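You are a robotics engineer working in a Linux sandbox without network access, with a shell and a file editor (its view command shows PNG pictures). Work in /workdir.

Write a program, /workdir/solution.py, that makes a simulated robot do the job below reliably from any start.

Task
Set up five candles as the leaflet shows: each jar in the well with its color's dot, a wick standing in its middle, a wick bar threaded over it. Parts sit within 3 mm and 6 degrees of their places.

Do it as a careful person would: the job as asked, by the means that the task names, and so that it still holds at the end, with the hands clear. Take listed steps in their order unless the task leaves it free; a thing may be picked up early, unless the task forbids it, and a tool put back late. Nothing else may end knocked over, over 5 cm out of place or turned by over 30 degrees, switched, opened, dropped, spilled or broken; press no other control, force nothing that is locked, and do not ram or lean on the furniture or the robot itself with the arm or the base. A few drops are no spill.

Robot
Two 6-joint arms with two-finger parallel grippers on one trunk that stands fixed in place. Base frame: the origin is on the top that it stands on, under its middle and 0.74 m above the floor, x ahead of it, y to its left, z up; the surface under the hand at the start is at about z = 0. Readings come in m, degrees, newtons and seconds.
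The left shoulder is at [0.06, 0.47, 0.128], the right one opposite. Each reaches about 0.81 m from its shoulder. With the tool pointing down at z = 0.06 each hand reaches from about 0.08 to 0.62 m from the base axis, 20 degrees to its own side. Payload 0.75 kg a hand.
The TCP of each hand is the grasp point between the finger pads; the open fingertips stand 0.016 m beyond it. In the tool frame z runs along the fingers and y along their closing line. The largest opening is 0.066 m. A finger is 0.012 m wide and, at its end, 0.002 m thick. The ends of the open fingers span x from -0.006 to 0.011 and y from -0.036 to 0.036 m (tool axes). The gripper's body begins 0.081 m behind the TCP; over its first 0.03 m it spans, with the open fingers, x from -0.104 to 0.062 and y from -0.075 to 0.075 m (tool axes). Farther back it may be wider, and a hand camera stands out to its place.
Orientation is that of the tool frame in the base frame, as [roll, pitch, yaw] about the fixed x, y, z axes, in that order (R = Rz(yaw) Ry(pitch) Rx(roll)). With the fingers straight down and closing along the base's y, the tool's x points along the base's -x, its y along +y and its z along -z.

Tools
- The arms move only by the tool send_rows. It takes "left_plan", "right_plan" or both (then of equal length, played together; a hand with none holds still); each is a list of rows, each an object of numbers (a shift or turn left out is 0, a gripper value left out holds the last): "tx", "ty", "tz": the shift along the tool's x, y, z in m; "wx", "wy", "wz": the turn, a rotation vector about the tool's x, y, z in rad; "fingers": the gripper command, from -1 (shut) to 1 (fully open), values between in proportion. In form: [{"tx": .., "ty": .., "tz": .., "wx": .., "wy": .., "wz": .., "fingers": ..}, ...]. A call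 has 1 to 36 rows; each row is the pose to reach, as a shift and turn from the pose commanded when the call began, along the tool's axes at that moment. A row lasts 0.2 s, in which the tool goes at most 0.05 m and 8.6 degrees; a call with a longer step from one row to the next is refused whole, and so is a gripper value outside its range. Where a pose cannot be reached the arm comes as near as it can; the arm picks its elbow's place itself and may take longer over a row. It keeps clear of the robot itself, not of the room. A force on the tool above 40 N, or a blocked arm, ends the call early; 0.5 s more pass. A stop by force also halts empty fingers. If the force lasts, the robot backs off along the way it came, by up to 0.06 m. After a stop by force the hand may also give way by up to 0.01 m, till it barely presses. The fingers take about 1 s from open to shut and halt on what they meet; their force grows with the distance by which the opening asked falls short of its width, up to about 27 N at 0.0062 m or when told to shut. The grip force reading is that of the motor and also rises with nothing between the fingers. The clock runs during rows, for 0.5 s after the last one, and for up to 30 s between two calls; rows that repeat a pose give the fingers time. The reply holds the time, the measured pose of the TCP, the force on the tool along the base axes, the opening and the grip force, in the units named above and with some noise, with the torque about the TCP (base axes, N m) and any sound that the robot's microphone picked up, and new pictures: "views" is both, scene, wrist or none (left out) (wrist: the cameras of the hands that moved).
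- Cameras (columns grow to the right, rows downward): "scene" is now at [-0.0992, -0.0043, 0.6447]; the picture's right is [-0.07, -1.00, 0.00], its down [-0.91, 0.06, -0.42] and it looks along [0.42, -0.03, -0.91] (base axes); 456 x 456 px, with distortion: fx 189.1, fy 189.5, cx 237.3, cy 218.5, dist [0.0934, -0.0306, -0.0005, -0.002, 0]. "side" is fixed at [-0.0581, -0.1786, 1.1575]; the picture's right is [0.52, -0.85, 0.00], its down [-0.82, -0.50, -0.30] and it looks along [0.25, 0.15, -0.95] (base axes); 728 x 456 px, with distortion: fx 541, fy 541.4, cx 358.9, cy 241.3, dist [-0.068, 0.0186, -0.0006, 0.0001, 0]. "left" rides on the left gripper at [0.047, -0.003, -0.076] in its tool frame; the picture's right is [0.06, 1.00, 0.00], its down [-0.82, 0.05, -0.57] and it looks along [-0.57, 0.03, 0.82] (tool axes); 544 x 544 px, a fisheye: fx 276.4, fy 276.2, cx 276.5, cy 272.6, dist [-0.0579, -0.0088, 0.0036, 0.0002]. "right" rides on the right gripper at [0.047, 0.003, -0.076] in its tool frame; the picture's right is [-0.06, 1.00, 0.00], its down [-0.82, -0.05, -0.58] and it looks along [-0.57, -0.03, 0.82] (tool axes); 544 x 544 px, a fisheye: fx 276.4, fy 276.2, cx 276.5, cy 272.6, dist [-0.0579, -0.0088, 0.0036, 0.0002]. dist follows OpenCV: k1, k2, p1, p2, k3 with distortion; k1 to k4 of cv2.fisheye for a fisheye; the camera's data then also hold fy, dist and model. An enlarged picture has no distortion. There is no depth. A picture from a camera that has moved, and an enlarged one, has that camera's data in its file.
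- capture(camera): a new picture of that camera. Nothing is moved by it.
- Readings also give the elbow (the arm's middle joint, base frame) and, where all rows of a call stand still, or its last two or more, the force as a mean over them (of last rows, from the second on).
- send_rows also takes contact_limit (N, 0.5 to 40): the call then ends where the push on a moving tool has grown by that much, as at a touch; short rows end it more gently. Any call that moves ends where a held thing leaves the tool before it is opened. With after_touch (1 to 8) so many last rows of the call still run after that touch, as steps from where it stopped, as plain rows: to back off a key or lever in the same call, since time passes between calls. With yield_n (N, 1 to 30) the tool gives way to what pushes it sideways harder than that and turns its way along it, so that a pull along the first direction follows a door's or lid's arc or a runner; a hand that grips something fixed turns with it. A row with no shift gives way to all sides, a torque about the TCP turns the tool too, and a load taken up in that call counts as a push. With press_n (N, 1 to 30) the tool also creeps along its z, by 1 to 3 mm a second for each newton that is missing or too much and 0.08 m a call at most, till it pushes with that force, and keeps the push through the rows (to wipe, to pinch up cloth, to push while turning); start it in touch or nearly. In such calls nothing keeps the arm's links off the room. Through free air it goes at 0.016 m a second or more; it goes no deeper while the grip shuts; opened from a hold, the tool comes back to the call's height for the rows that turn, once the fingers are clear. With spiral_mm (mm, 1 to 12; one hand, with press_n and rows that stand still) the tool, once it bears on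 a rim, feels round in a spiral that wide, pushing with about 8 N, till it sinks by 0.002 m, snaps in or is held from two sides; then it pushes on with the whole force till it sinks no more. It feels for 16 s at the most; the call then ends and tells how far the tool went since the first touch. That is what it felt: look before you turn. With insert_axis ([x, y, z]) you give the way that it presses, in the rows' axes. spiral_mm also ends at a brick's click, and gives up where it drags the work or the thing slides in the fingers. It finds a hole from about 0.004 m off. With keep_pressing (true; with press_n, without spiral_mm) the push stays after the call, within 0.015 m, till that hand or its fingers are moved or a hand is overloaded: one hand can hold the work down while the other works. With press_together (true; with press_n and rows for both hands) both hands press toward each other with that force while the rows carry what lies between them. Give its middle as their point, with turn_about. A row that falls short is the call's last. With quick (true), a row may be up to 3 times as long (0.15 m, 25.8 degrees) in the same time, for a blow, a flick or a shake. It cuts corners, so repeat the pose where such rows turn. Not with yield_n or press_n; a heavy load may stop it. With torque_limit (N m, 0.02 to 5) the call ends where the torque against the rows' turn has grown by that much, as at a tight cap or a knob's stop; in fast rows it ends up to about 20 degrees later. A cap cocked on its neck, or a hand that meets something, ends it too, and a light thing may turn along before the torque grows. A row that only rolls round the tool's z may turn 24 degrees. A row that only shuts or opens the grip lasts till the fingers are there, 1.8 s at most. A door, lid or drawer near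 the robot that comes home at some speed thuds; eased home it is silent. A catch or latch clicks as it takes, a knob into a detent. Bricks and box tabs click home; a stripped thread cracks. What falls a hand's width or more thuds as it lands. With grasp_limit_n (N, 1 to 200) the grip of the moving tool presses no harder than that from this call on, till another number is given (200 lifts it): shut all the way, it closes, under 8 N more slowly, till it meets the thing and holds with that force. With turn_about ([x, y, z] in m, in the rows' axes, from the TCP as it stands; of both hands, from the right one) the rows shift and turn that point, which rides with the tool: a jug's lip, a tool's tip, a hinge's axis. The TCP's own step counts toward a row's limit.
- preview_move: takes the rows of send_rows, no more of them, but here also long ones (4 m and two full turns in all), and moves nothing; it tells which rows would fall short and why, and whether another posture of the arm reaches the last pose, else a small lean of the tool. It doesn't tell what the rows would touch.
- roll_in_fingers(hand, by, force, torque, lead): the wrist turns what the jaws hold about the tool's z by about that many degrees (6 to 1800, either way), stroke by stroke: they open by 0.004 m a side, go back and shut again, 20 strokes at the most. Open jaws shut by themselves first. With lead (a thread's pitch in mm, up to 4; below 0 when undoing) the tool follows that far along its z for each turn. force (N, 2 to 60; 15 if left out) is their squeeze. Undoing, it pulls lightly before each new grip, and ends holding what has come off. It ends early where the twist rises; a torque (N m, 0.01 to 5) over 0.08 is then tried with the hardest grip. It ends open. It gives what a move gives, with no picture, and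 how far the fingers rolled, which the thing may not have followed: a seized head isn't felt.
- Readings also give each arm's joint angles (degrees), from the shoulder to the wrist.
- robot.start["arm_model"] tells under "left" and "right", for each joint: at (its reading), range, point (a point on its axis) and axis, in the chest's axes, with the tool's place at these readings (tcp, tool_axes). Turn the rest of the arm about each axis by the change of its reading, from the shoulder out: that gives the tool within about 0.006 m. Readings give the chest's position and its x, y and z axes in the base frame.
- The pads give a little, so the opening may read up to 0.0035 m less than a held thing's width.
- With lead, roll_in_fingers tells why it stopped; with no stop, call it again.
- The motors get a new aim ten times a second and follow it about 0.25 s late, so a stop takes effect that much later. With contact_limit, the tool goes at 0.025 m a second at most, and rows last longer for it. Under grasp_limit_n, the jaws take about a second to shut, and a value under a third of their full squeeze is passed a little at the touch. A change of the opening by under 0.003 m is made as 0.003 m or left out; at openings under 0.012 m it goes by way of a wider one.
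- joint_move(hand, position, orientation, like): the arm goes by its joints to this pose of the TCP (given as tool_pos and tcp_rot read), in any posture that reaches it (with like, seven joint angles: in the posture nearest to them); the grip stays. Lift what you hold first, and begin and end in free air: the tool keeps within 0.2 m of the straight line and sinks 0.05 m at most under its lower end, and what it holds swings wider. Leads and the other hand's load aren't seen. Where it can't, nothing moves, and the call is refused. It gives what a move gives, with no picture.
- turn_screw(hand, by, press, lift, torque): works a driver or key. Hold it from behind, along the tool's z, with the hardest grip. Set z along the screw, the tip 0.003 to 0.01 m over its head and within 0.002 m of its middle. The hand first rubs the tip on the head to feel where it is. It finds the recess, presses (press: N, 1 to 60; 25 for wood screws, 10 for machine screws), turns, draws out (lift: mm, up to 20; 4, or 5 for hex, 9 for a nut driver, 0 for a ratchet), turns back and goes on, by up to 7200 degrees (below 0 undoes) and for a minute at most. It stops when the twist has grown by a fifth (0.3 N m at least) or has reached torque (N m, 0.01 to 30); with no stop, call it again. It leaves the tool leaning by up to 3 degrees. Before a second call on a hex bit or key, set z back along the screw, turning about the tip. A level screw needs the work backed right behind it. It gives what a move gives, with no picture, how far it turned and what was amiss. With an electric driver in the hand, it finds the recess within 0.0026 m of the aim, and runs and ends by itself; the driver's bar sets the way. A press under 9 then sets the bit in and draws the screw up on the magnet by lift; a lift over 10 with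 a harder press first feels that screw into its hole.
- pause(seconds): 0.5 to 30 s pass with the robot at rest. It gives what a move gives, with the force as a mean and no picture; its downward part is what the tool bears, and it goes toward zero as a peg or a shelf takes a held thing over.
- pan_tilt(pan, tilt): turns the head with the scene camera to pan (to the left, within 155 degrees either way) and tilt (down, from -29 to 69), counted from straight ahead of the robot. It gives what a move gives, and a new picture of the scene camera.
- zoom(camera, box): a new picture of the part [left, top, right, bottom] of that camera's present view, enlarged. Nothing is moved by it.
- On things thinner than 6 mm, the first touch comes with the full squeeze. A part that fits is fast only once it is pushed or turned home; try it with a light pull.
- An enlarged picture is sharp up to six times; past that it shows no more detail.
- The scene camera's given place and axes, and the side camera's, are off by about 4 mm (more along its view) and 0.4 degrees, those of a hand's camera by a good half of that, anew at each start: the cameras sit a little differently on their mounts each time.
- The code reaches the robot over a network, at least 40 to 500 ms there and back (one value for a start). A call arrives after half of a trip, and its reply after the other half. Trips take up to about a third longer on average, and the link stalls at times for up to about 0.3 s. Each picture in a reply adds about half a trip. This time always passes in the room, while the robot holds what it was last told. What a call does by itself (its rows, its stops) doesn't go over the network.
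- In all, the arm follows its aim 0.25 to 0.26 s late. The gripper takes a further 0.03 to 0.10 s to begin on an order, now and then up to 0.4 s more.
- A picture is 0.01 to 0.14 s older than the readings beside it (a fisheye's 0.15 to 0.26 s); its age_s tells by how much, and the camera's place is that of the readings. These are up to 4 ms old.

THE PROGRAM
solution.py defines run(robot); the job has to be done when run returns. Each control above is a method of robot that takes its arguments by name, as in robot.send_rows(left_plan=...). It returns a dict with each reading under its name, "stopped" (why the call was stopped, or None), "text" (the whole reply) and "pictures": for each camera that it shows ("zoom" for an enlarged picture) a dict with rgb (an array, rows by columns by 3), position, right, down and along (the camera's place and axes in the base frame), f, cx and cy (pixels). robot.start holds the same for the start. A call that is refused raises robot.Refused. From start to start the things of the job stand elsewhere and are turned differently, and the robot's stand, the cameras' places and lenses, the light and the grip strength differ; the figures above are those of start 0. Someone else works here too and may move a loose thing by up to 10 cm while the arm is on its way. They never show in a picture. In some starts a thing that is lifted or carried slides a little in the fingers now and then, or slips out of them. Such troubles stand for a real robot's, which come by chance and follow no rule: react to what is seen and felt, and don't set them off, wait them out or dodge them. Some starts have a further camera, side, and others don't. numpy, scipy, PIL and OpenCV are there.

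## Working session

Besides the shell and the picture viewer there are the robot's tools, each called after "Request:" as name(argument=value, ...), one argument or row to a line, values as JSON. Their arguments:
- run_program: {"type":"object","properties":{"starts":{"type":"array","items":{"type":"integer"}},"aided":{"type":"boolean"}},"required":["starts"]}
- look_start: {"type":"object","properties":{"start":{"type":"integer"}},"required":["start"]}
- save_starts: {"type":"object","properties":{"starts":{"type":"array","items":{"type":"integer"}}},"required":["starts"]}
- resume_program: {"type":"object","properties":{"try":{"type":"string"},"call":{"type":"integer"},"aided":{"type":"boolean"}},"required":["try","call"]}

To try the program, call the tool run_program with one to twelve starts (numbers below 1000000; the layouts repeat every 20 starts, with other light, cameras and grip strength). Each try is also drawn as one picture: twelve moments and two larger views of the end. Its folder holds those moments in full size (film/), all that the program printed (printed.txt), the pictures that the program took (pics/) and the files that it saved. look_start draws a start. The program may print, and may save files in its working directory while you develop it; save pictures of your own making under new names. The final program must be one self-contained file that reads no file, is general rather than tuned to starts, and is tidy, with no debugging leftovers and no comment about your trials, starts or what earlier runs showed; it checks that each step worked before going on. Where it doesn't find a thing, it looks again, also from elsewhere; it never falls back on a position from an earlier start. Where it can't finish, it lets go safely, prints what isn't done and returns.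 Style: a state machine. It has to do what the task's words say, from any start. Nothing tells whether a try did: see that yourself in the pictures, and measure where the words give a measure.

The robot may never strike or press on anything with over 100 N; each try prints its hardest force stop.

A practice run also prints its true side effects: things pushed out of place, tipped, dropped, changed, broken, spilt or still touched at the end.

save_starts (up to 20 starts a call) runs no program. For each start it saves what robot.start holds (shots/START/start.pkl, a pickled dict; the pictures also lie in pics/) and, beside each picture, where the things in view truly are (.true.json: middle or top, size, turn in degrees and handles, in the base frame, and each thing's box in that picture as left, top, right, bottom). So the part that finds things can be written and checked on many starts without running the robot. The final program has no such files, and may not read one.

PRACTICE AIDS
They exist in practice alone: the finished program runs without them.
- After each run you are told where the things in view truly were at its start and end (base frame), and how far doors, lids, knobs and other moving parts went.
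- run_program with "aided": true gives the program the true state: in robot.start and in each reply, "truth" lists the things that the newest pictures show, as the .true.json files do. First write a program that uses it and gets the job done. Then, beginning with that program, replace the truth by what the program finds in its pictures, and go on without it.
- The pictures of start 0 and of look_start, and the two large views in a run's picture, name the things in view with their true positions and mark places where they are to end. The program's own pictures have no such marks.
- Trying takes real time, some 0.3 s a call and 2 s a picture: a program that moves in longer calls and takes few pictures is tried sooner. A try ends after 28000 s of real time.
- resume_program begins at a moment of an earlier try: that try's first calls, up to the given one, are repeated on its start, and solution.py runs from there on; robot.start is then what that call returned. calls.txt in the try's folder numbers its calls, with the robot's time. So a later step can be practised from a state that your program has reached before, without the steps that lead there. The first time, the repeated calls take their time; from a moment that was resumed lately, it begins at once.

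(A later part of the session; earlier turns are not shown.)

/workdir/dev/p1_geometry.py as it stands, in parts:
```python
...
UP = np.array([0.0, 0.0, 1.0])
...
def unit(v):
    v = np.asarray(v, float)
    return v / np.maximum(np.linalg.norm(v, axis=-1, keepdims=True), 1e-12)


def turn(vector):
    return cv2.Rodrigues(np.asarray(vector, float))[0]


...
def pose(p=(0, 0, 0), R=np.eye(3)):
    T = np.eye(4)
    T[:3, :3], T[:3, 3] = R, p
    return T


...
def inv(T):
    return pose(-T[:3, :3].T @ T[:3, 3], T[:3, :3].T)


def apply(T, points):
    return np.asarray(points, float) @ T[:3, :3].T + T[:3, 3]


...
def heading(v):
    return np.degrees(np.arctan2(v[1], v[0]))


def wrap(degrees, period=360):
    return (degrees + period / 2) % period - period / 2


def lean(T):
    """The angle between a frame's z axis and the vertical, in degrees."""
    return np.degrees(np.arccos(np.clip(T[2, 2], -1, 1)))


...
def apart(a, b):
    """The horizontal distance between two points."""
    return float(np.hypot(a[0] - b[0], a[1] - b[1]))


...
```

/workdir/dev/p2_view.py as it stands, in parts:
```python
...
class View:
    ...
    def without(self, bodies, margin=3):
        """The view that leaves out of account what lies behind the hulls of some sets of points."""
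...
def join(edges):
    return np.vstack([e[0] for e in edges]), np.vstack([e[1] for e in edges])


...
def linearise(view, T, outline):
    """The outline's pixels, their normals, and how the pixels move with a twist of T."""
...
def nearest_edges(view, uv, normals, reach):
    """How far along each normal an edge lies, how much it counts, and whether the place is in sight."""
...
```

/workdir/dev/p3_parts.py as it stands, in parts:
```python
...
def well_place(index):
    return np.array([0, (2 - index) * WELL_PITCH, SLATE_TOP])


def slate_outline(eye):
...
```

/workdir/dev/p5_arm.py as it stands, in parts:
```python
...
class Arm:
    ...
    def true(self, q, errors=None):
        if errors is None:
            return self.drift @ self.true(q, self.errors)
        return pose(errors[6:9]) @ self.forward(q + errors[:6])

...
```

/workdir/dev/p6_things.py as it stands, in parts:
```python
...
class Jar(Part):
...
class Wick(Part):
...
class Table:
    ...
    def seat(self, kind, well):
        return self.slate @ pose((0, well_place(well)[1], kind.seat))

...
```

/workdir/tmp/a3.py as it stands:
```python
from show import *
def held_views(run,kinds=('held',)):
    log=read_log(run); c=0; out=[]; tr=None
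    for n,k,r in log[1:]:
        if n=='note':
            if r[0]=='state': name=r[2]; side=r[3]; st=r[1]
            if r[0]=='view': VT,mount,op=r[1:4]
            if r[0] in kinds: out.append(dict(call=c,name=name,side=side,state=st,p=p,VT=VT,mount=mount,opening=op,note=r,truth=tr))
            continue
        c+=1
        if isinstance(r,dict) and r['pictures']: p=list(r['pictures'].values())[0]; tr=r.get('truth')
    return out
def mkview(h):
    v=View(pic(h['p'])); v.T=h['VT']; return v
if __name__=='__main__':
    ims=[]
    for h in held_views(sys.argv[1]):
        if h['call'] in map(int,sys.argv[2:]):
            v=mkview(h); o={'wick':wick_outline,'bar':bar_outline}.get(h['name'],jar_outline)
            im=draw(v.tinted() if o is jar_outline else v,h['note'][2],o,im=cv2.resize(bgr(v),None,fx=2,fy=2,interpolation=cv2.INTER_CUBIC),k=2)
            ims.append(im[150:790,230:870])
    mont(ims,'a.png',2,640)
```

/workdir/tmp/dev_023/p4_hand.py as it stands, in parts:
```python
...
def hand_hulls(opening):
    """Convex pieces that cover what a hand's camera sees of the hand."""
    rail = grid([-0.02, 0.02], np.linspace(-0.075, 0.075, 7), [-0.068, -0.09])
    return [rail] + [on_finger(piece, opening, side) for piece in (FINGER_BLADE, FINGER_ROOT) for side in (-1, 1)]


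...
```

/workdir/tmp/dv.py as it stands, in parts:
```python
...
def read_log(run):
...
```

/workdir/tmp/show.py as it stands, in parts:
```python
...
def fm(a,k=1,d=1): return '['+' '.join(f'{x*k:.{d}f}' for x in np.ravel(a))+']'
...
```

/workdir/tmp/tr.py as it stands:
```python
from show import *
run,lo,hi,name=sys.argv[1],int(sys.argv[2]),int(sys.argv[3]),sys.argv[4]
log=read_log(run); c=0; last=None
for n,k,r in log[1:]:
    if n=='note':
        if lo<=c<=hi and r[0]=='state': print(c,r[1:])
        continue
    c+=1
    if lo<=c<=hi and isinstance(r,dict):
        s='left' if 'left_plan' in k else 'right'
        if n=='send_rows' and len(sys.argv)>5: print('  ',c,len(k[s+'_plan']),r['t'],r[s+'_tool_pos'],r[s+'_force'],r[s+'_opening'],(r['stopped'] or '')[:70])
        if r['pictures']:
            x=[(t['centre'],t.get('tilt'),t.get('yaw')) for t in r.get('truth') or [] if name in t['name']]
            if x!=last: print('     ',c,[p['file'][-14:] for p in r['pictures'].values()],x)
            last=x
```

```bash
cd /workdir/tmp; cat > a20.py <<'E'
from a3 import *
def TP(r,s): return pose(r[s+'_tool_pos'],Rotation.from_euler('xyz',r[s+'_tcp_rot'],degrees=True).as_matrix())
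def CP(p): return pose(p['position'],Rotation.from_matrix(np.column_stack([p['right'],p['down'],p['along']])).as_matrix())
for run in sorted(sum([glob.glob(f'/workdir/runs/{a}*') for a in sys.argv[1:]],[])):
    name=run.split('/')[-1]; log=read_log(name)
    for s in ('left','right'):
        last=log[0][2]; A=[];b=[];ts=[]
        for n,k,r in log[1:]:
            if isinstance(r,dict):
                if s+'_opening' in r: last=r
                if s in r['pictures']:
                    T=TP(last,s); A.append(np.c_[T[:3,:3],np.eye(3)]); b.append(np.array(r['pictures'][s]['position'])-T[:3,3]); ts.append(last['t'])
        A=np.array(A);b=np.array(b); x=np.linalg.lstsq(A.reshape(-1,6),b.ravel(),rcond=None)[0]; x0=np.linalg.lstsq(A.reshape(-1,6)[:,:3],b.ravel(),rcond=None)[0]
        print(name[-2:],s[0],len(b),'mount',fm(x[:3],1000),'bias',fm(x[3:],1000),'res',fm((b-A@x).std(0),1000,2),'res0',fm((b-A[:,:,:3]@x0).std(0),1000,2))
E
python3 a20.py 026_start3[1-8] 026_start4
```

```text
31 l 14 mount [47.0 -2.8 -75.9] bias [-0.9 0.0 -1.1] res [0.12 0.14 0.12] res0 [0.29 0.43 0.17]
31 r 135 mount [47.0 2.8 -75.6] bias [0.1 0.2 -0.3] res [0.16 0.16 0.16] res0 [0.18 0.17 0.16]
32 l 38 mount [47.0 -2.8 -75.6] bias [0.4 -1.0 -0.8] res [0.13 0.14 0.14] res0 [0.39 0.28 0.18]
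32 r 157 mount [47.0 2.8 -75.6] bias [-0.2 0.0 -0.3] res [0.15 0.16 0.18] res0 [0.17 0.18 0.18]
33 l 78 mount [47.1 -2.9 -75.3] bias [0.8 -0.6 -0.5] res [0.17 0.14 0.16] res0 [0.31 0.38 0.17]
33 r 126 mount [47.0 2.8 -75.7] bias [-0.2 -0.1 -0.3] res [0.17 0.15 0.20] res0 [0.18 0.19 0.21]
34 l 30 mount [46.9 -2.8 -76.2] bias [-1.4 -0.2 -1.7] res [0.17 0.15 0.18] res0 [0.36 0.55 0.20]
34 r 154 mount [47.0 2.8 -75.6] bias [0.1 0.3 -0.4] res [0.16 0.17 0.16] res0 [0.18 0.19 0.17]
35 l 33 mount [46.9 -2.7 -75.8] bias [-0.8 0.4 -1.0] res [0.14 0.13 0.20] res0 [0.25 0.42 0.23]
35 r 122 mount [47.0 2.8 -75.7] bias [0.1 0.1 -0.4] res [0.16 0.18 0.18] res0 [0.17 0.20 0.18]
36 l 67 mount [46.9 -2.8 -76.0] bias [0.2 -1.3 -1.6] res [0.15 0.15 0.16] res0 [0.60 0.23 0.15]
36 r 213 mount [47.0 2.8 -75.7] bias [-0.3 0.1 -0.5] res [0.16 0.15 0.18] res0 [0.18 0.21 0.18]
37 l 30 mount [46.9 -2.9 -75.8] bias [0.9 -0.2 -1.0] res [0.17 0.17 0.19] res0 [0.22 0.49 0.22]
37 r 140 mount [47.0 2.8 -75.7] bias [-0.2 -0.2 -0.4] res [0.16 0.17 0.21] res0 [0.18 0.19 0.21]
38 l 32 mount [46.9 -2.8 -75.9] bias [0.3 1.0 -1.3] res [0.13 0.15 0.17] res0 [0.50 0.30 0.19]
38 r 137 mount [47.0 2.8 -75.7] bias [0.2 -0.1 -0.4] res [0.16 0.16 0.16] res0 [0.18 0.18 0.16]
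40 l 92 mount [47.0 -2.8 -75.9] bias [-0.4 0.9 -1.1] res [0.19 0.15 0.15] res0 [0.44 0.34 0.21]
40 r 118 mount [47.0 2.8 -75.8] bias [0.2 -0.0 -0.5] res [0.17 0.16 0.15] res0 [0.17 0.20 0.15]
43 l 88 mount [47.0 -2.9 -75.7] bias [-0.5 -0.9 -1.0] res [0.15 0.17 0.17] res0 [0.41 0.29 0.18]
43 r 158 mount [47.1 2.8 -75.7] bias [-0.1 0.2 -0.4] res [0.16 0.16 0.16] res0 [0.19 0.18 0.16]
44 l 18 mount [46.9 -2.8 -75.7] bias [0.8 -0.1 -0.8] res [0.16 0.16 0.27] res0 [0.21 0.41 0.27]
44 r 245 mount [47.0 2.9 -75.8] bias [-0.1 -0.2 -0.4] res [0.15 0.18 0.20] res0 [0.17 0.19 0.20]
```

```bash
cd /workdir/tmp; cat > a21.py <<'E'
from a3 import *
rows=[]
for run in sorted(sum([glob.glob(f'/workdir/runs/{a}*') for a in sys.argv[1:]],[])):
    name=run.split('/')[-1]; log=read_log(name)
    slate=[r[1] for n,k,r in log if n=='note' and r[0]=='survey'][0]
    ts=[t for n,k,r in log if isinstance(r,dict) for t in (r.get('truth') or []) if 'slate' in t['name']][0]
    off=np.array(ts['centre'])+(0.006,0,-0.009)-slate[:3,3]
    c=0; cur=None
    for n,k,r in log[1:]:
        if n!='note':
            c+=1
            if isinstance(r,dict) and r['pictures']: tr=r.get('truth')
            continue
        if r[0]=='state':
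            if cur and 'foot' in cur: cur['ok']=r[1]=='release'; rows.append(cur)
            cur=dict(run=name[-2:],call=c,name=r[2],side=r[3],well=r[4]) if r[1]=='insert_wick' else None
        elif cur is not None:
            if r[0]=='view': VT,mount=r[1:3]
            if r[0]=='held':
                sh=np.array([0.06,0.47*(1 if cur['side']=='left' else -1),0]); e=unit((r[2][:3,3]-sh)*(1,1,0)); cur['B']=np.array([e,np.cross(UP,e),UP]); cur['r']=apart(r[2][:3,3],sh)
                mid=apply(r[2],0.045*UP)+off
                t=sorted([t for t in tr if 'waxed' in t['name']],key=lambda t:np.linalg.norm(mid-t['centre']))
                cur['bias0']=cur.get('bias'); cur['pos0']=cur.get('pos')
                cur['bias']=cur['B']@(mid-t[0]['centre']) if t and np.linalg.norm(mid-t[0]['centre'])<0.02 else np.full(3,np.nan)
                cur['tt']=t[0].get('tilt') if t else None; cur['lean']=cur['B']@r[2][:3,2]*57.3; cur['q']=r[1]
                tool=VT@inv(mount); cur['tilt']=180-lean(tool); cur['yaw']=wrap(heading(-tool[:3,0])-heading(e))
                cur['pos']=cur['B']@(r[2][:3,3]-apply(slate,well_place(cur['well'])*(1,1,0)+Wick.seat*UP))
            if r[0]=='foot': cur['foot']=cur['B']@r[1]
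if __name__=='__main__':
  for x in rows:
    if not x['ok']: print(x['run'],x['call'],x['side'][0],x['well'],f"r{x['r']*1000:.0f} t{x['tilt']:.0f} y{x['yaw']:.0f} q{x['q']:.2f}",'pre',fm(x['pos0'],1000),'pos',fm(x['pos'],1000),'bias',fm(x['bias'],1000),'foot',fm(x['foot'][:2],1000),'lean',fm(x['lean'][:2]),x['tt'])
  for ok in (True,False):
    X=[x for x in rows if x['ok']==ok]; print(ok,len(X))
    for k in ('bias0','pos0','bias','pos','foot'): A=np.array([x[k] for x in X])*1000; print('  ',k,np.nanmean(A,0),np.nanstd(A,0))
E
python3 a21.py 026 | (head -40; tail -12)
```

```text
31 322 r 4 r220 t2 y3 q0.79 pre [2.4 0.8 5.2] pos [-0.9 0.6 -1.0] bias [-1.6 0.7 -3.1] foot [-1.5 -0.2] lean [1.9 -0.0] 2
31 332 r 4 r220 t3 y2 q0.85 pre [2.6 0.6 6.7] pos [-1.2 0.3 -1.3] bias [-1.1 0.3 -1.4] foot [-1.9 -0.5] lean [3.0 -0.0] 3
32 302 r 0 r577 t21 y6 q0.74 pre [1.1 1.1 4.4] pos [8.3 2.0 -8.4] bias [3.4 0.8 -10.5] foot [3.1 1.4] lean [-4.1 -0.1] 1
32 320 r 0 r573 t20 y6 q0.83 pre [6.1 1.4 3.3] pos [4.8 0.3 1.2] bias [0.4 1.2 -0.8] foot [4.6 0.0] lean [0.3 -0.1] 0
32 333 r 0 r576 t21 y6 q0.79 pre [5.6 1.4 4.6] pos [7.3 0.3 1.9] bias [0.4 1.3 -1.1] foot [7.5 -0.0] lean [-0.1 -0.2] 1
32 347 r 0 r576 t20 y5 q0.83 pre [6.1 1.1 6.1] pos [7.6 0.4 2.2] bias [-0.1 1.1 -0.8] foot [7.8 0.1] lean [0.1 -0.1] 0
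32 355 r 0 r574 t20 y6 q0.80 pre [6.4 1.2 4.5] pos [5.3 -0.1 1.6] bias [0.0 0.5 -1.4] foot [5.3 -0.4] lean [0.3 -0.0] 0
32 494 r 4 r284 t2 y-0 q0.83 pre [1.0 0.4 5.1] pos [-1.8 0.3 -0.4] bias [-0.3 0.1 -2.4] foot [-1.6 0.1] lean [1.4 0.3] 2
33 360 l 0 r459 t1 y5 q0.86 pre [1.9 0.1 5.0] pos [2.7 -0.7 1.0] bias [-0.1 -0.5 -1.0] foot [2.2 -0.3] lean [0.6 0.1] 2
33 457 r 3 r346 t0 y5 q0.82 pre [1.5 0.7 5.2] pos [2.1 0.8 -0.2] bias [-1.1 -0.4 -2.2] foot [2.2 0.8] lean [-0.4 -0.3] 0
34 238 r 0 r508 t10 y2 q0.82 pre [1.2 -0.2 4.4] pos [2.9 -0.2 -0.4] bias [-0.3 -0.8 -2.4] foot [2.0 0.3] lean [-0.5 0.4] 1
34 250 r 0 r504 t10 y2 q0.73 pre [1.5 -0.4 7.2] pos [-0.7 -1.0 -0.4] bias [-0.6 -1.5 -0.4] foot [-1.5 -0.5] lean [1.3 -0.2] 1
34 323 r 3 r281 t1 y2 q0.85 pre [3.0 -0.1 5.3] pos [2.0 1.6 2.3] bias [-0.8 0.2 0.3] foot [1.8 1.9] lean [1.1 0.3] 1
34 357 r 4 r216 t1 y-2 q0.83 pre [2.3 0.1 3.6] pos [2.6 0.5 1.5] bias [-1.2 0.4 -0.5] foot [2.3 -0.0] lean [0.5 -0.2] 1
34 377 r 4 r212 t3 y-2 q0.80 pre [2.7 0.7 5.9] pos [-1.2 0.8 1.7] bias [-2.2 0.5 1.7] foot [-1.6 0.3] lean [2.4 -0.5] 2
34 386 r 4 r215 t2 y-2 q0.82 pre [2.7 -0.2 5.7] pos [2.1 -0.1 1.8] bias [-1.8 0.6 -0.2] foot [1.8 -0.6] lean [1.3 -0.1] 2
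34 396 r 4 r217 t2 y-2 q0.82 pre [2.4 -0.1 5.4] pos [3.4 0.3 2.2] bias [-1.7 1.2 -0.8] foot [3.2 -0.3] lean [1.6 0.0] 2
34 405 r 4 r212 t2 y-2 q0.83 pre [2.8 0.0 4.1] pos [-1.5 -0.3 0.8] bias [-1.5 0.6 0.8] foot [-2.1 -0.8] lean [2.7 0.2] 3
34 436 r 4 r211 t9 y-2 q0.79 pre [0.8 1.0 3.6] pos [-2.3 1.2 -0.0] bias [-0.6 0.4 -2.0] foot [-2.3 0.4] lean [1.3 0.0] 1
35 236 r 0 r567 t20 y5 q0.83 pre [1.8 -0.1 4.1] pos [2.6 -0.3 -0.0] bias [1.6 -0.1 -2.0] foot [1.7 -0.1] lean [0.2 0.1] 1
35 301 r 2 r415 t1 y-2 q0.83 pre [0.9 -0.5 5.7] pos [0.7 0.5 1.3] bias [-0.4 -0.3 -0.7] foot [1.9 0.4] lean [0.9 0.2] 1
35 312 r 2 r415 t1 y-2 q0.82 pre [-0.5 0.2 3.3] pos [1.3 0.3 1.5] bias [-0.4 0.1 -0.5] foot [2.6 0.2] lean [0.7 -0.1] 1
36 475 r 1 r448 t1 y-4 q0.83 pre [1.8 0.7 3.7] pos [2.2 -0.1 0.4] bias [-0.6 0.4 -1.6] foot [1.7 -0.7] lean [0.8 0.2] 1
36 856 r 3 r305 t14 y-5 q0.74 pre [-1.7 0.0 4.2] pos [-2.0 -0.0 3.1] bias [3.9 -0.2 0.0] foot [-0.7 -0.2] lean [2.3 0.1] 13
37 320 r 0 r523 t10 y-8 q0.77 pre [1.3 0.4 5.9] pos [2.2 1.0 1.0] bias [0.2 -0.1 -1.0] foot [1.7 0.9] lean [-0.2 -0.2] 0
37 413 r 3 r310 t1 y-5 q0.83 pre [2.3 0.5 3.0] pos [2.0 0.5 3.8] bias [-1.1 0.3 1.8] foot [2.3 -0.0] lean [0.7 0.2] 1
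37 426 r 3 r311 t1 y-5 q0.83 pre [2.4 0.7 6.5] pos [2.8 0.4 1.8] bias [-0.6 -0.2 -0.2] foot [2.5 -0.1] lean [0.3 -0.4] 1
38 298 r 1 r485 t1 y3 q0.83 pre [0.2 -0.4 4.5] pos [1.7 0.2 1.2] bias [-1.4 0.5 -0.8] foot [2.1 0.5] lean [0.2 0.0] 1
38 311 r 1 r482 t2 y3 q0.79 pre [1.5 -0.7 6.5] pos [-1.8 -0.5 0.1] bias [-0.9 0.7 0.1] foot [-1.7 -0.2] lean [1.5 0.1] 2
38 318 r 1 r485 t0 y3 q0.83 pre [1.4 -1.1 6.3] pos [2.0 -0.2 1.8] bias [-1.3 0.1 -0.2] foot [2.6 0.1] lean [-0.2 0.0] 1
38 336 r 1 r484 t1 y3 q0.86 pre [0.4 -0.8 5.8] pos [1.1 -0.7 1.6] bias [-1.2 0.1 -0.4] foot [1.6 -0.5] lean [-0.0 0.5] 1
39 311 r 1 r477 t1 y4 q0.79 pre [0.1 -0.3 4.1] pos [-2.4 -0.8 1.3] bias [-1.1 0.7 -0.7] foot [-2.0 -0.7] lean [0.9 0.1] 1
39 323 r 1 r478 t1 y4 q0.74 pre [1.2 0.1 3.7] pos [-2.0 0.1 -0.7] bias [-1.2 0.7 -0.7] foot [-2.1 0.3] lean [1.0 0.4] 1
39 330 r 1 r478 t2 y4 q0.74 pre [1.4 -0.2 4.4] pos [-2.0 -0.3 -0.0] bias [-0.4 0.2 -0.0] foot [-2.0 -0.2] lean [1.0 0.0] 2
40 403 r 1 r532 t10 y3 q0.89 pre [1.7 -0.9 3.5] pos [2.7 0.0 0.9] bias [-0.8 0.9 -1.1] foot [2.3 0.5] lean [-0.2 0.4] 0
40 419 r 1 r529 t9 y3 q0.76 pre [1.8 -0.9 6.0] pos [-0.4 -1.6 -1.6] bias [-0.5 0.6 -1.6] foot [-1.7 -1.1] lean [0.8 -0.2] 1
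40 435 r 1 r531 t9 y3 q0.91 pre [2.0 -1.1 5.2] pos [1.8 -1.1 1.0] bias [-0.3 0.3 -1.0] foot [1.5 -0.6] lean [0.3 0.8] 1
40 446 r 1 r532 t9 y2 q0.82 pre [2.8 -1.3 7.1] pos [3.2 -2.2 1.4] bias [-0.9 1.0 -1.6] foot [3.0 -1.6] lean [0.2 -0.3] 1
40 464 r 1 r533 t9 y3 q0.89 pre [1.8 -1.2 4.3] pos [4.2 -0.8 1.7] bias [-0.3 0.6 -1.3] foot [4.1 -0.3] lean [0.1 0.3] 1
40 528 r 2 r449 t2 y6 q0.85 pre [0.8 -0.3 4.9] pos [-2.1 -0.6 4.5] bias [-0.4 -0.0 2.4] foot [-1.2 -0.6] lean [2.2 0.7] 2
True 63
   bias0 [-0.44 -0.12 -1.12] [0.63 0.53 1.14]
   pos0 [1.33 0.04 5.12] [0.74 0.58 0.96]
   bias [-0.41 -0.09 -1.2 ] [0.66 0.51 1.07]
   pos [-0.14 -0.02 -0.57] [0.92 0.71 1.21]
   foot [-0.48 -0.01  7.  ] [0.6  0.59 0.  ]
False 75
   bias0 [-0.67  0.04 -0.82] [0.84 0.65 1.23]
   pos0 [1.75 0.26 4.96] [1.42 0.74 1.12]
   bias [-0.64  0.13 -0.77] [0.96 0.66 1.56]
   pos [0.97 0.16 0.83] [2.59 0.82 1.84]
   foot [ 1.01 -0.04  7.  ] [2.57 0.59 0.  ]
```

```bash
cd /workdir/tmp; cat > a22.py <<'E'
import sys
runs=sys.argv[1:]
sys.argv=['x']+runs; import a21
sys.argv=['x','insert_wick']+runs; import a17
from show import *
print(len(a21.rows),len(a17.rows))
R=[]
for x,y in zip(a21.rows,a17.rows):
    if np.isnan(x['bias'][0]) or abs(x['pos0'][0])>0.004: continue
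    zt=(x['pos'][2]-x['bias'][2])*1000; z0=(x['pos0'][2]-x['bias0'][2])*1000
    dr=(x['foot'][0]-x['pos0'][0])*1000; arc=-(z0-zt)*0.112/x['r']
    R.append((zt>1,dr-arc,x,y,zt,z0))
for on in (False,True):
    X=[r for r in R if r[0]==on]; e=np.array([r[1] for r in X]); print('ledge' if on else 'in',len(X),e.mean(),e.std())
    F=np.array([np.r_[r[3]['dq'][[2,4]],r[3]['l0'][[1,2,4]],r[3]['da'][2],r[3]['pq'][[1,2,4]]] for r in X]); print('  dq2 dq4 l1 l2 l4 da2 pq1 pq2 pq4\n  mean',F.mean(0),'\n  sd',F.std(0),'\n  corr',np.array([np.corrcoef(F[:,k],e)[0,1] for k in range(F.shape[1])]))
for r in [r for r in R if r[0]][:22]:
    _,e,x,y,zt,z0=r; print(x['run'],x['call'],f"r{x['r']*1000:.0f} z0 {z0:.1f} pre{x['pos0'][0]*1000:.1f} foot{fm(x['foot'][:2],1000)} e{e:.1f}",'dq',fm(y['dq'][[1,2,4]],1,2),'lag0',fm(y['l0'][[1,2,4]],1,2),'lag1',fm(y['l1'][[1,2,4]],1,2),'prev',fm(y['pq'][[1,2,4]],1,2))
E
python3 a22.py 026
```

```text
138 138
in 64 -0.4976435792909144 1.048191989611114
  dq2 dq4 l1 l2 l4 da2 pq1 pq2 pq4
  mean [ 0.03 -0.01 -0.88 -0.27  0.09 -0.02 -0.1   0.13  0.11] 
  sd [0.11 0.22 0.48 0.19 0.29 0.18 0.25 0.31 0.23] 
  corr [-0.18 -0.73  0.31  0.29 -0.67 -0.57 -0.4   0.35 -0.1 ]
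ledge 70 1.0069179747884625 1.529540516187464
  dq2 dq4 l1 l2 l4 da2 pq1 pq2 pq4
  mean [-0.05 -0.12 -0.98 -0.32 -0.09 -0.03 -0.01  0.05 -0.04] 
  sd [0.12 0.26 0.41 0.17 0.32 0.16 0.18 0.2  0.28] 
  corr [-0.37 -0.78  0.08  0.28 -0.79 -0.43  0.14 -0.15 -0.26]
31 297 r268 z0 5.0 pre1.6 foot[-0.6 0.8] e-0.9 dq [0.71 -0.01 0.19] lag0 [-0.83 -0.37 0.43] lag1 [0.61 -0.34 0.25] prev [-0.05 0.06 0.11]
31 322 r220 z0 8.0 pre2.4 foot[-1.5 -0.2] e-0.9 dq [1.88 -0.27 0.28] lag0 [-0.72 -0.35 0.47] lag1 [-0.01 -0.16 0.18] prev [0.00 0.02 0.07]
31 342 r223 z0 6.0 pre2.7 foot[1.4 -0.3] e0.8 dq [1.07 -0.00 -0.18] lag0 [-0.63 -0.37 -0.06] lag1 [0.85 -0.38 0.12] prev [-0.06 0.03 -0.27]
32 302 r577 z0 7.0 pre1.1 foot[3.1 1.4] e2.9 dq [0.40 -0.28 -0.33] lag0 [-1.51 -0.25 -0.53] lag1 [0.14 -0.21 -0.20] prev [0.04 -0.10 0.07]
32 389 r454 z0 8.0 pre1.7 foot[0.6 1.0] e0.6 dq [0.91 -0.01 0.09] lag0 [-1.22 -0.51 0.33] lag1 [0.07 -0.52 0.24] prev [-0.01 -0.01 0.02]
32 470 r348 z0 8.0 pre1.1 foot[-1.0 -0.4] e-0.2 dq [1.05 -0.06 0.11] lag0 [-1.04 -0.29 0.16] lag1 [0.16 -0.24 0.04] prev [0.01 -0.05 0.24]
32 494 r284 z0 7.0 pre1.0 foot[-1.6 0.1] e-0.7 dq [1.08 0.01 0.21] lag0 [-0.83 -0.31 0.17] lag1 [0.44 -0.22 -0.04] prev [0.12 -0.06 0.25]
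32 505 r285 z0 6.0 pre0.6 foot[-0.7 0.7] e0.3 dq [0.97 -0.06 0.08] lag0 [-0.83 -0.33 0.08] lag1 [0.54 -0.34 -0.00] prev [0.03 -0.02 0.40]
33 314 r562 z0 5.0 pre-0.4 foot[-1.4 -0.4] e-0.4 dq [0.16 0.19 -0.04] lag0 [-0.21 -0.85 0.40] lag1 [0.01 -0.54 0.44] prev [-0.01 0.92 -0.81]
33 360 r459 z0 6.0 pre1.9 foot[2.2 -0.3] e1.2 dq [0.45 0.04 -0.30] lag0 [-1.39 -0.18 -0.46] lag1 [0.21 -0.43 -0.16] prev [0.01 -0.09 -0.13]
33 410 r489 z0 9.0 pre1.2 foot[0.8 0.1] e1.2 dq [0.77 0.05 -0.41] lag0 [-1.37 -0.59 -0.21] lag1 [-0.13 -0.42 0.20] prev [-0.06 0.01 -0.05]
33 435 r414 z0 8.0 pre1.5 foot[-0.2 -0.7] e-0.1 dq [0.78 0.06 -0.15] lag0 [-1.22 -0.44 0.04] lag1 [0.03 -0.39 0.18] prev [-0.01 -0.12 0.93]
33 457 r346 z0 5.0 pre1.5 foot[2.2 0.8] e1.7 dq [0.49 0.01 -0.21] lag0 [-0.17 0.01 -0.22] lag1 [0.49 -0.34 -0.01] prev [-0.58 0.90 -0.23]
33 466 r344 z0 7.0 pre1.4 foot[0.1 0.1] e0.7 dq [0.97 0.09 -0.25] lag0 [-0.10 -0.11 -0.07] lag1 [0.06 -0.31 0.18] prev [-0.32 0.84 -0.01]
34 238 r508 z0 5.0 pre1.2 foot[2.0 0.3] e1.5 dq [0.52 -0.31 -0.10] lag0 [-1.34 -0.39 -0.27] lag1 [0.07 -0.21 -0.17] prev [-0.07 0.05 -0.16]
34 323 r281 z0 6.0 pre3.0 foot[1.8 1.9] e0.4 dq [0.85 -0.16 -0.01] lag0 [-0.81 -0.35 -0.03] lag1 [0.58 -0.12 -0.02] prev [-0.01 0.03 -0.32]
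34 357 r216 z0 4.0 pre2.3 foot[2.3 -0.0] e1.0 dq [0.54 -0.04 -0.30] lag0 [-0.62 -0.27 -0.34] lag1 [0.94 -0.22 -0.04] prev [-0.01 -0.08 -0.02]
34 386 r215 z0 6.0 pre2.7 foot[1.8 -0.6] e1.2 dq [1.18 -0.13 -0.25] lag0 [-0.62 -0.28 -0.49] lag1 [1.15 -0.23 -0.24] prev [0.01 -0.03 0.02]
34 396 r217 z0 4.0 pre2.4 foot[3.2 -0.3] e1.3 dq [0.77 -0.24 -0.23] lag0 [-0.62 -0.35 -0.32] lag1 [1.34 -0.11 -0.08] prev [-0.01 -0.02 -0.18]
34 436 r211 z0 6.0 pre0.8 foot[-2.3 0.4] e-1.0 dq [0.90 0.03 0.27] lag0 [-0.45 -0.43 0.55] lag1 [0.82 -0.38 0.28] prev [-0.07 0.08 0.18]
35 236 r567 z0 6.0 pre1.8 foot[1.7 -0.1] e0.8 dq [0.47 -0.03 -0.33] lag0 [-0.47 0.09 -0.30] lag1 [-0.21 -0.33 0.03] prev [0.15 0.33 -0.40]
35 251 r564 z0 7.0 pre2.3 foot[-0.8 0.1] e-2.1 dq [0.51 -0.00 0.23] lag0 [-1.54 -0.38 0.20] lag1 [-0.15 -0.36 -0.04] prev [-0.04 0.06 -0.03]
```

```bash
cd /workdir/tmp; cat > a23.py <<'E'
import sys
runs=sys.argv[1:]
sys.argv=['x']+runs; import a21
sys.argv=['x','insert_wick']+runs; import a17
from a3 import *
P=[(x,y) for x,y in zip(a21.rows,a17.rows) if not np.isnan(x['bias'][0]) and abs(x['pos0'][0])<0.004]
L=np.array([y['l0'] for x,y in P]); D=np.array([y['dq'] for x,y in P]); L1=np.array([y['l1'] for x,y in P])
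for j in (0,2,3,4,5): print(j,'lag0',L[:,j].mean().round(2),L[:,j].std().round(2),'dq~lag',np.polyfit(L[:,j],D[:,j],1),'lag1',L1[:,j].mean().round(2),L1[:,j].std().round(2))
e=np.array([(x['pos'][1]-x['pos0'][1])*1000 for x,y in P]); A=np.c_[L[:,0],L[:,3],np.ones(len(L))]; c=np.linalg.lstsq(A,e,rcond=None)[0]; print('tang',e.std(),c,(e-A@c).std())
e=np.array([(x['foot'][0]-x['pos0'][0]+((x['pos0'][2]-x['bias0'][2])-(x['pos'][2]-x['bias'][2]))*0.112/x['r'])*1000 for x,y in P]); A=np.c_[L[:,4],L[:,2],np.array([y['da'][2] for x,y in P]),np.ones(len(L))]; c=np.linalg.lstsq(A,e,rcond=None)[0]; print('rad',e.std(),c,(e-A@c).std())
out={}
for run in sorted(sum([glob.glob(f'/workdir/runs/{a}*') for a in runs],[])):
    name=run.split('/')[-1]; log=read_log(name)
    slate=[r[1] for n,k,r in log if n=='note' and r[0]=='survey'][0]
    ts=[t for n,k,r in log if isinstance(r,dict) for t in (r.get('truth') or []) if 'slate' in t['name']][0]
    off=np.array(ts['centre'])+(0.006,0,-0.009)-slate[:3,3]; st=None
    for n,k,r in log[1:]:
        if n!='note':
            if isinstance(r,dict) and r['pictures']: tr=r.get('truth')
            continue
        if r[0]=='state': st=r
        if r[0]=='view': VT=r[1]
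        if r[0]=='check' and r[1]>0.6:
            kind={'wick':Wick,'bar':Bar}.get(st[2],Jar); seat=slate@pose((0,well_place(st[4])[1],kind.seat))
            mid=seat[:3,3]+r[2][:3]+turn(r[2][3:])@UP*kind.height/2+off
            t=min(tr,key=lambda t:np.linalg.norm(mid-t['centre'])); e=unit((seat[:3,3]-VT[:3,3])*(1,1,0))
            if np.linalg.norm(mid-t['centre'])<0.006: out.setdefault(kind.__name__,[]).append(np.array([e,np.cross(UP,e),UP])@(mid-t['centre'])*1000)
for k,v in out.items(): print(k,len(v),np.mean(v,0),np.std(v,0))
E
python3 a23.py 026
```

```text
0 lag0 -0.04 0.2 dq~lag [ 0.42 -0.  ] lag1 -0.02 0.14
2 lag0 -0.3 0.18 dq~lag [0.16 0.04] lag1 -0.32 0.12
3 lag0 0.06 0.17 dq~lag [ 0.67 -0.03] lag1 0.05 0.12
4 lag0 -0.0 0.31 dq~lag [ 0.68 -0.07] lag1 0.07 0.16
5 lag0 -0.06 0.27 dq~lag [0.47 0.01] lag1 -0.04 0.22
tang 0.5232419698108408 [ 1.73  1.63 -0.08] 0.4336146183360609
rad 1.52041799850881 [-3.85 -2.54 -1.59 -0.53] 0.9253599213803028
Jar 58 [-0.35 -0.08 -0.68] [0.52 0.57 0.31]
Wick 60 [-0.8  -0.2  -0.31] [0.88 0.52 0.34]
Bar 67 [-1.19 -0.06  0.44] [0.59 0.35 0.36]
```

```bash
cd /workdir/tmp; cat > a24.py <<'E'
from a3 import *
out={}
for run in sorted(sum([glob.glob(f'/workdir/runs/{a}*') for a in sys.argv[1:]],[])):
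    name=run.split('/')[-1]; log=read_log(name)
    slate=[r[1] for n,k,r in log if n=='note' and r[0]=='survey'][0]
    ts=[t for n,k,r in log if isinstance(r,dict) for t in (r.get('truth') or []) if 'slate' in t['name']][0]
    off=np.array(ts['centre'])+(0.006,0,-0.009)-slate[:3,3]; st=None
    for n,k,r in log[1:]:
        if n!='note':
            if isinstance(r,dict) and r['pictures']: tr=r.get('truth')
            continue
        if r[0]=='state': st=r
        if r[0]=='view': VT=r[1]
        if r[0]=='check' and r[1]>0.6:
            kind={'wick':Wick,'bar':Bar}.get(st[2],Jar); seat=slate@pose((0,well_place(st[4])[1],kind.seat))
            mid=seat[:3,3]+r[2][:3]+turn(r[2][3:])@UP*kind.height/2
            t=min(tr,key=lambda t:np.linalg.norm(mid+off-t['centre'])); true=np.array(t['centre'])-(np.array(ts['centre'])+(0.006,0,-0.009)); true=apply(slate,true)
            ray=mid-VT[:3,3]; m2=mid+ray*(true[2]-mid[2])/ray[2]
            if np.linalg.norm(mid-true)<0.006:
                x=np.r_[(m2-true)[:2]*1000,(mid-true)[2]*1000,unit(ray[:2]),np.degrees(r[2][3:5])]
                out.setdefault((kind.__name__,st[3],st[4]),[]).append(x); out.setdefault((kind.__name__,'~',name[-2:]),[]).append(x)
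for k,v in sorted(out.items(),key=str):
    if len(v)>2 and (k[1]!='~' or k[0]=='Bar'): print(k,len(v),np.mean(v,0),np.std(v,0)[:2])
E
python3 a24.py 026
```

```text
('Bar', 'left', 0) 15 [-0.96  0.1   0.43  1.    0.07  0.01  0.14] [0.33 0.27]
('Bar', 'left', 1) 4 [-0.77 -0.17  0.43  1.    0.06  0.01  0.16] [0.29 0.3 ]
('Bar', 'right', 1) 11 [-0.84  0.01  0.65  1.   -0.06 -0.01  0.01] [0.27 0.38]
('Bar', 'right', 2) 12 [-0.94 -0.12  0.45  1.   -0.04  0.    0.12] [0.24 0.34]
('Bar', 'right', 3) 12 [-1.26 -0.06  0.28  1.   -0.03 -0.    0.2 ] [0.31 0.27]
('Bar', 'right', 4) 11 [-1.13 -0.23  0.39  1.   -0.04 -0.01  0.17] [0.58 0.21]
('Bar', '~', '31') 5 [-0.95 -0.05  0.33  1.   -0.07 -0.02  0.1 ] [0.22 0.41]
('Bar', '~', '32') 5 [-1.02 -0.14  0.3   1.   -0.02 -0.01  0.2 ] [0.43 0.33]
('Bar', '~', '33') 7 [-1.01 -0.08  0.59  1.    0.03  0.    0.12] [0.39 0.37]
('Bar', '~', '34') 6 [-0.97  0.    0.36  1.   -0.01  0.01  0.18] [0.34 0.32]
('Bar', '~', '35') 5 [-1.11 -0.09  0.48  1.   -0.02  0.   -0.  ] [0.17 0.26]
('Bar', '~', '36') 4 [-1.14 -0.25  0.48  1.   -0.04  0.01  0.1 ] [0.26 0.27]
('Bar', '~', '37') 5 [-1.    0.05  0.3   1.    0.02  0.01  0.25] [0.55 0.13]
('Bar', '~', '38') 5 [-0.97 -0.03  0.36  1.   -0.02 -0.01  0.08] [0.55 0.29]
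('Bar', '~', '39') 10 [-0.83  0.08  0.43  1.    0.01  0.01  0.18] [0.26 0.36]
('Bar', '~', '40') 5 [-0.72 -0.16  0.33  1.    0.01 -0.02  0.21] [0.34 0.24]
('Bar', '~', '43') 5 [-1.37 -0.07  0.71  1.   -0.01  0.    0.06] [0.31 0.3 ]
('Bar', '~', '44') 5 [-1.21  0.    0.56  1.   -0.05 -0.02  0.1 ] [0.18 0.2 ]
('Jar', 'left', 2) 4 [-0.67  0.73 -0.38  0.3  -0.95 -0.02  0.16] [0.26 0.51]
('Jar', 'right', 0) 11 [-0.21 -0.79 -0.5   0.4   0.91 -0.09 -0.19] [0.29 0.32]
('Jar', 'right', 1) 12 [-0.04 -0.26 -0.81  0.45  0.88  0.34 -0.23] [0.29 0.24]
('Jar', 'right', 2) 7 [-0.54 -0.91 -0.83  0.5   0.86  0.02 -0.05] [0.55 0.3 ]
('Jar', 'right', 3) 10 [-0.47 -0.64 -0.66  0.6   0.79 -0.05 -0.06] [0.42 0.31]
('Jar', 'right', 4) 11 [-0.34 -0.45 -0.85  0.56  0.82  0.17 -0.06] [0.5  0.25]
('Wick', 'left', 0) 4 [-0.51  0.58  0.08  0.55 -0.84 -0.16 -0.25] [0.5  0.58]
('Wick', 'right', 0) 9 [-0.47 -1.18 -0.33  0.4   0.9   0.18 -0.2 ] [0.38 0.54]
('Wick', 'right', 1) 11 [-0.32 -0.74 -0.31  0.47  0.87  0.24 -0.14] [0.37 0.21]
('Wick', 'right', 2) 12 [-0.25 -0.57 -0.47  0.48  0.87  0.14 -0.11] [0.35 0.29]
('Wick', 'right', 3) 12 [-0.27 -0.54 -0.17  0.62  0.78  0.1  -0.12] [0.35 0.27]
('Wick', 'right', 4) 10 [-0.34 -0.7  -0.47  0.69  0.69  0.15 -0.11] [0.42 0.27]
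```

```bash
cd /workdir/tmp; cat > a25.py <<'E'
from a3 import *
acc={}
for run in sorted(sum([glob.glob(f'/workdir/runs/{a}*') for a in sys.argv[1:]],[])):
    name=run.split('/')[-1]; log=read_log(name)
    slate=[r[1] for n,k,r in log if n=='note' and r[0]=='survey'][0]
    for h in held_views(name,('view',)):
        if h['mount'] is None or h['state'] not in('calibrate','check') : continue
        v=mkview(h); tool=v.T@inv(h['mount']); v=v.without([apply(tool,x) for x in hand_hulls(h['opening'])])
        if h['state']=='check': v=v.without([apply(slate@pose(well_place(w)*(1,1,0)+0.009*UP),Jar.points) for w in range(5)],4)
        eye=apply(inv(slate),v.T[:3,3]); P,Tn=slate_outline(eye); uv,n,sl=linearise(v,slate,slate_outline); off,w,seen=nearest_edges(v,uv,n,2)
        out=np.cross(Tn,UP); gain=np.einsum('ni,nij,nj->n',n,sl[:,:,:3],out)
        cls=np.array((['well']*48+['dot']*20)*5+['edge']*(len(P)-340))
        d=eye-P; s=(d*out).sum(1)/d[:,2]
        for i in np.nonzero(seen&(w>0.5)&(np.abs(off)<1.5)&(np.abs(gain)>600))[0]:
            c=cls[i] if cls[i]!='edge' else 'edge'+str(np.rint(out[i,:2]).astype(int))
            acc.setdefault((h['state'],c,float(np.clip(np.round(s[i]/0.3)*0.3,-0.9,0.9).round(1))),[]).append(off[i]/gain[i]*1000)
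keys=sorted({k[:2] for k in acc})
for k in keys: print(k,' '.join(f"{s:+.1f}:{np.median(acc[k+(s,)]):+.2f}({len(acc[k+(s,)])})" for s in sorted({x[2] for x in acc if x[:2]==k}) if len(acc[k+(s,)])>30))
E
python3 a25.py 026_start3[1-58]
```

```text
('calibrate', np.str_('dot')) -0.9:-0.08(131) -0.6:-0.17(369) -0.3:-0.22(775) +0.0:-0.28(900) +0.3:-0.28(637) +0.6:-0.32(329) +0.9:-0.36(165)
('calibrate', 'edge[ 0 -1]') -0.3:+0.09(102)
('calibrate', 'edge[-1  0]') -0.3:+0.09(706) -0.0:+0.05(873)
('calibrate', 'edge[0 1]') -0.3:+0.03(170)
('calibrate', 'edge[1 0]') -0.6:+0.10(728) -0.3:+0.12(1167) -0.0:+0.12(501)
('calibrate', np.str_('well')) -0.9:-0.17(309) -0.6:-0.19(1034) -0.3:-0.16(1941) +0.0:-0.14(2085) +0.3:-0.07(1335) +0.6:-0.09(760) +0.9:-0.12(270)
('check', np.str_('dot')) -0.9:-0.07(204) -0.6:-0.12(466) -0.3:-0.14(1117) +0.0:-0.15(1846) +0.3:-0.14(954) +0.6:-0.12(277) +0.9:-0.07(188)
('check', 'edge[ 0 -1]') -0.9:+0.00(50) -0.3:+0.02(105) -0.0:+0.01(187)
('check', 'edge[-1  0]') -0.3:+0.04(1424) -0.0:+0.02(1431)
('check', 'edge[0 1]') -0.6:-0.05(64) -0.3:+0.01(141) -0.0:+0.05(34)
('check', 'edge[1 0]') -0.9:+0.05(62) -0.6:+0.03(251) -0.3:+0.04(1224)
```

```bash
cd /workdir/tmp; python3 show.py 026_start33 328 350 state,plan,lose,near,check,foot,down | cut -c1-170; python3 tr.py 026_start33 328 345 waxed | cut -c1-220; echo; python3 show.py 026_start43 486 500 state,plan,lose,near,check,foot,down | cut -c1-170; python3 tr.py 026_start43 486 500 waxed | cut -c1-220
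```

```text
337 down 0.0 [-0.1 -1.5 0.1][-0.2 0.1 -0.2] lag[-0.10 0.25 -0.97 -0.03 0.77 -0.07]
337 foot p369 [-0.1 -1.4 7.0]
337 state ('release', 'wick', 'right', 0)
339 state ('check', 'wick', 'right', 0)
340 check p372 q0.70 [1.5 1.4 0.0][-0.2 -0.7 0.0]
340 lose p372 wick [256.7 56.1 16.0] lean0.0 yaw75 -> wick[256.5 54.8 17.4] lean8.0 yaw100 missing0
340 state ('choose', 'wick', 'right', 0)
341 plan wick left cost3.3 tilt8 at[258 64 101] goal[256 58 16]
341 state ('approach', 'wick', 'left', 0)
347 near p379 q0.97 [-0.0 1.4 0.1][-0.8 0.0 -0.0] lean8.7
349 near p381 q0.89 [0.0 0.5 0.4][0.0 0.1 0.0] lean8.8
349 state ('take', 'wick', 'left', 0)
      335 ['/367_right.png'] [([0.358, -0.152, 0.051], 0, -92.0), ([0.357, -0.192, 0.051], 0, -92.0), ([0.355, -0.231, 0.051], 0, -92.0), ([0.353, -0.271, 0.051], 0, -92.0), ([0.26, 0.063, 0.066], 1, -66.0)]
      337 ['/369_right.png'] [([0.358, -0.152, 0.051], 0, -92.0), ([0.357, -0.192, 0.051], 0, -92.0), ([0.355, -0.231, 0.051], 0, -92.0), ([0.353, -0.271, 0.051], 0, -92.0), ([0.26, 0.061, 0.063], 0, -66.0)]
337 ('release', 'wick', 'right', 0)
339 ('check', 'wick', 'right', 0)
      340 ['/372_right.png'] [([0.358, -0.152, 0.051], 0, -92.0), ([0.357, -0.192, 0.051], 0, -92.0), ([0.355, -0.231, 0.051], 0, -92.0), ([0.353, -0.271, 0.051], 0, -92.0), ([0.262, 0.068, 0.061], 9, -66.0)]
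340 ('choose', 'wick', 'right', 0)
341 ('approach', 'wick', 'left', 0)

491 down 0.0 [-0.9 -0.3 0.3][-0.6 0.6 -0.0] lag[0.07 -0.05 -0.29 0.12 -0.01 -0.25]
491 foot p532 [-0.9 -0.1 7.0]
491 state ('release', 'wick', 'right', 0)
493 state ('check', 'wick', 'right', 0)
494 check p535 q0.24 [2.6 -0.1 0.1][0.1 0.3 -0.0]
494 lose p535 wick [208.8 113.7 16.0] lean0.0 yaw75 -> wick[209.1 114.0 15.0] lean8.0 yaw0 missing0
494 state ('choose', 'wick', 'right', 0)
495 plan wick left cost4.4 tilt8 at[221 118 98] goal[210 114 16]
495 state ('approach', 'wick', 'left', 0)
      486 ['/527_right.png'] [([0.309, -0.106, 0.051], 0, -87.0), ([0.311, -0.146, 0.051], 0, -87.0), ([0.312, -0.186, 0.051], 0, -87.0), ([0.314, -0.226, 0.051], 0, -87.0), ([0.211, 0.113, 0.068], 2, -76.0)]
      489 ['/530_right.png'] [([0.309, -0.106, 0.051], 0, -87.0), ([0.311, -0.146, 0.051], 0, -87.0), ([0.312, -0.186, 0.051], 0, -87.0), ([0.314, -0.226, 0.051], 0, -87.0), ([0.21, 0.114, 0.069], 2, -76.0)]
      491 ['/532_right.png'] [([0.309, -0.106, 0.051], 0, -87.0), ([0.311, -0.146, 0.051], 0, -87.0), ([0.312, -0.186, 0.051], 0, -87.0), ([0.314, -0.226, 0.051], 0, -87.0), ([0.209, 0.113, 0.063], 1, -76.0)]
491 ('release', 'wick', 'right', 0)
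493 ('check', 'wick', 'right', 0)
      494 ['/535_right.png'] [([0.309, -0.106, 0.051], 0, -87.0), ([0.311, -0.146, 0.051], 0, -87.0), ([0.312, -0.186, 0.051], 0, -87.0), ([0.314, -0.226, 0.051], 0, -87.0), ([0.215, 0.117, 0.061], 8, -76.0)]
494 ('choose', 'wick', 'right', 0)
495 ('approach', 'wick', 'left', 0)
```

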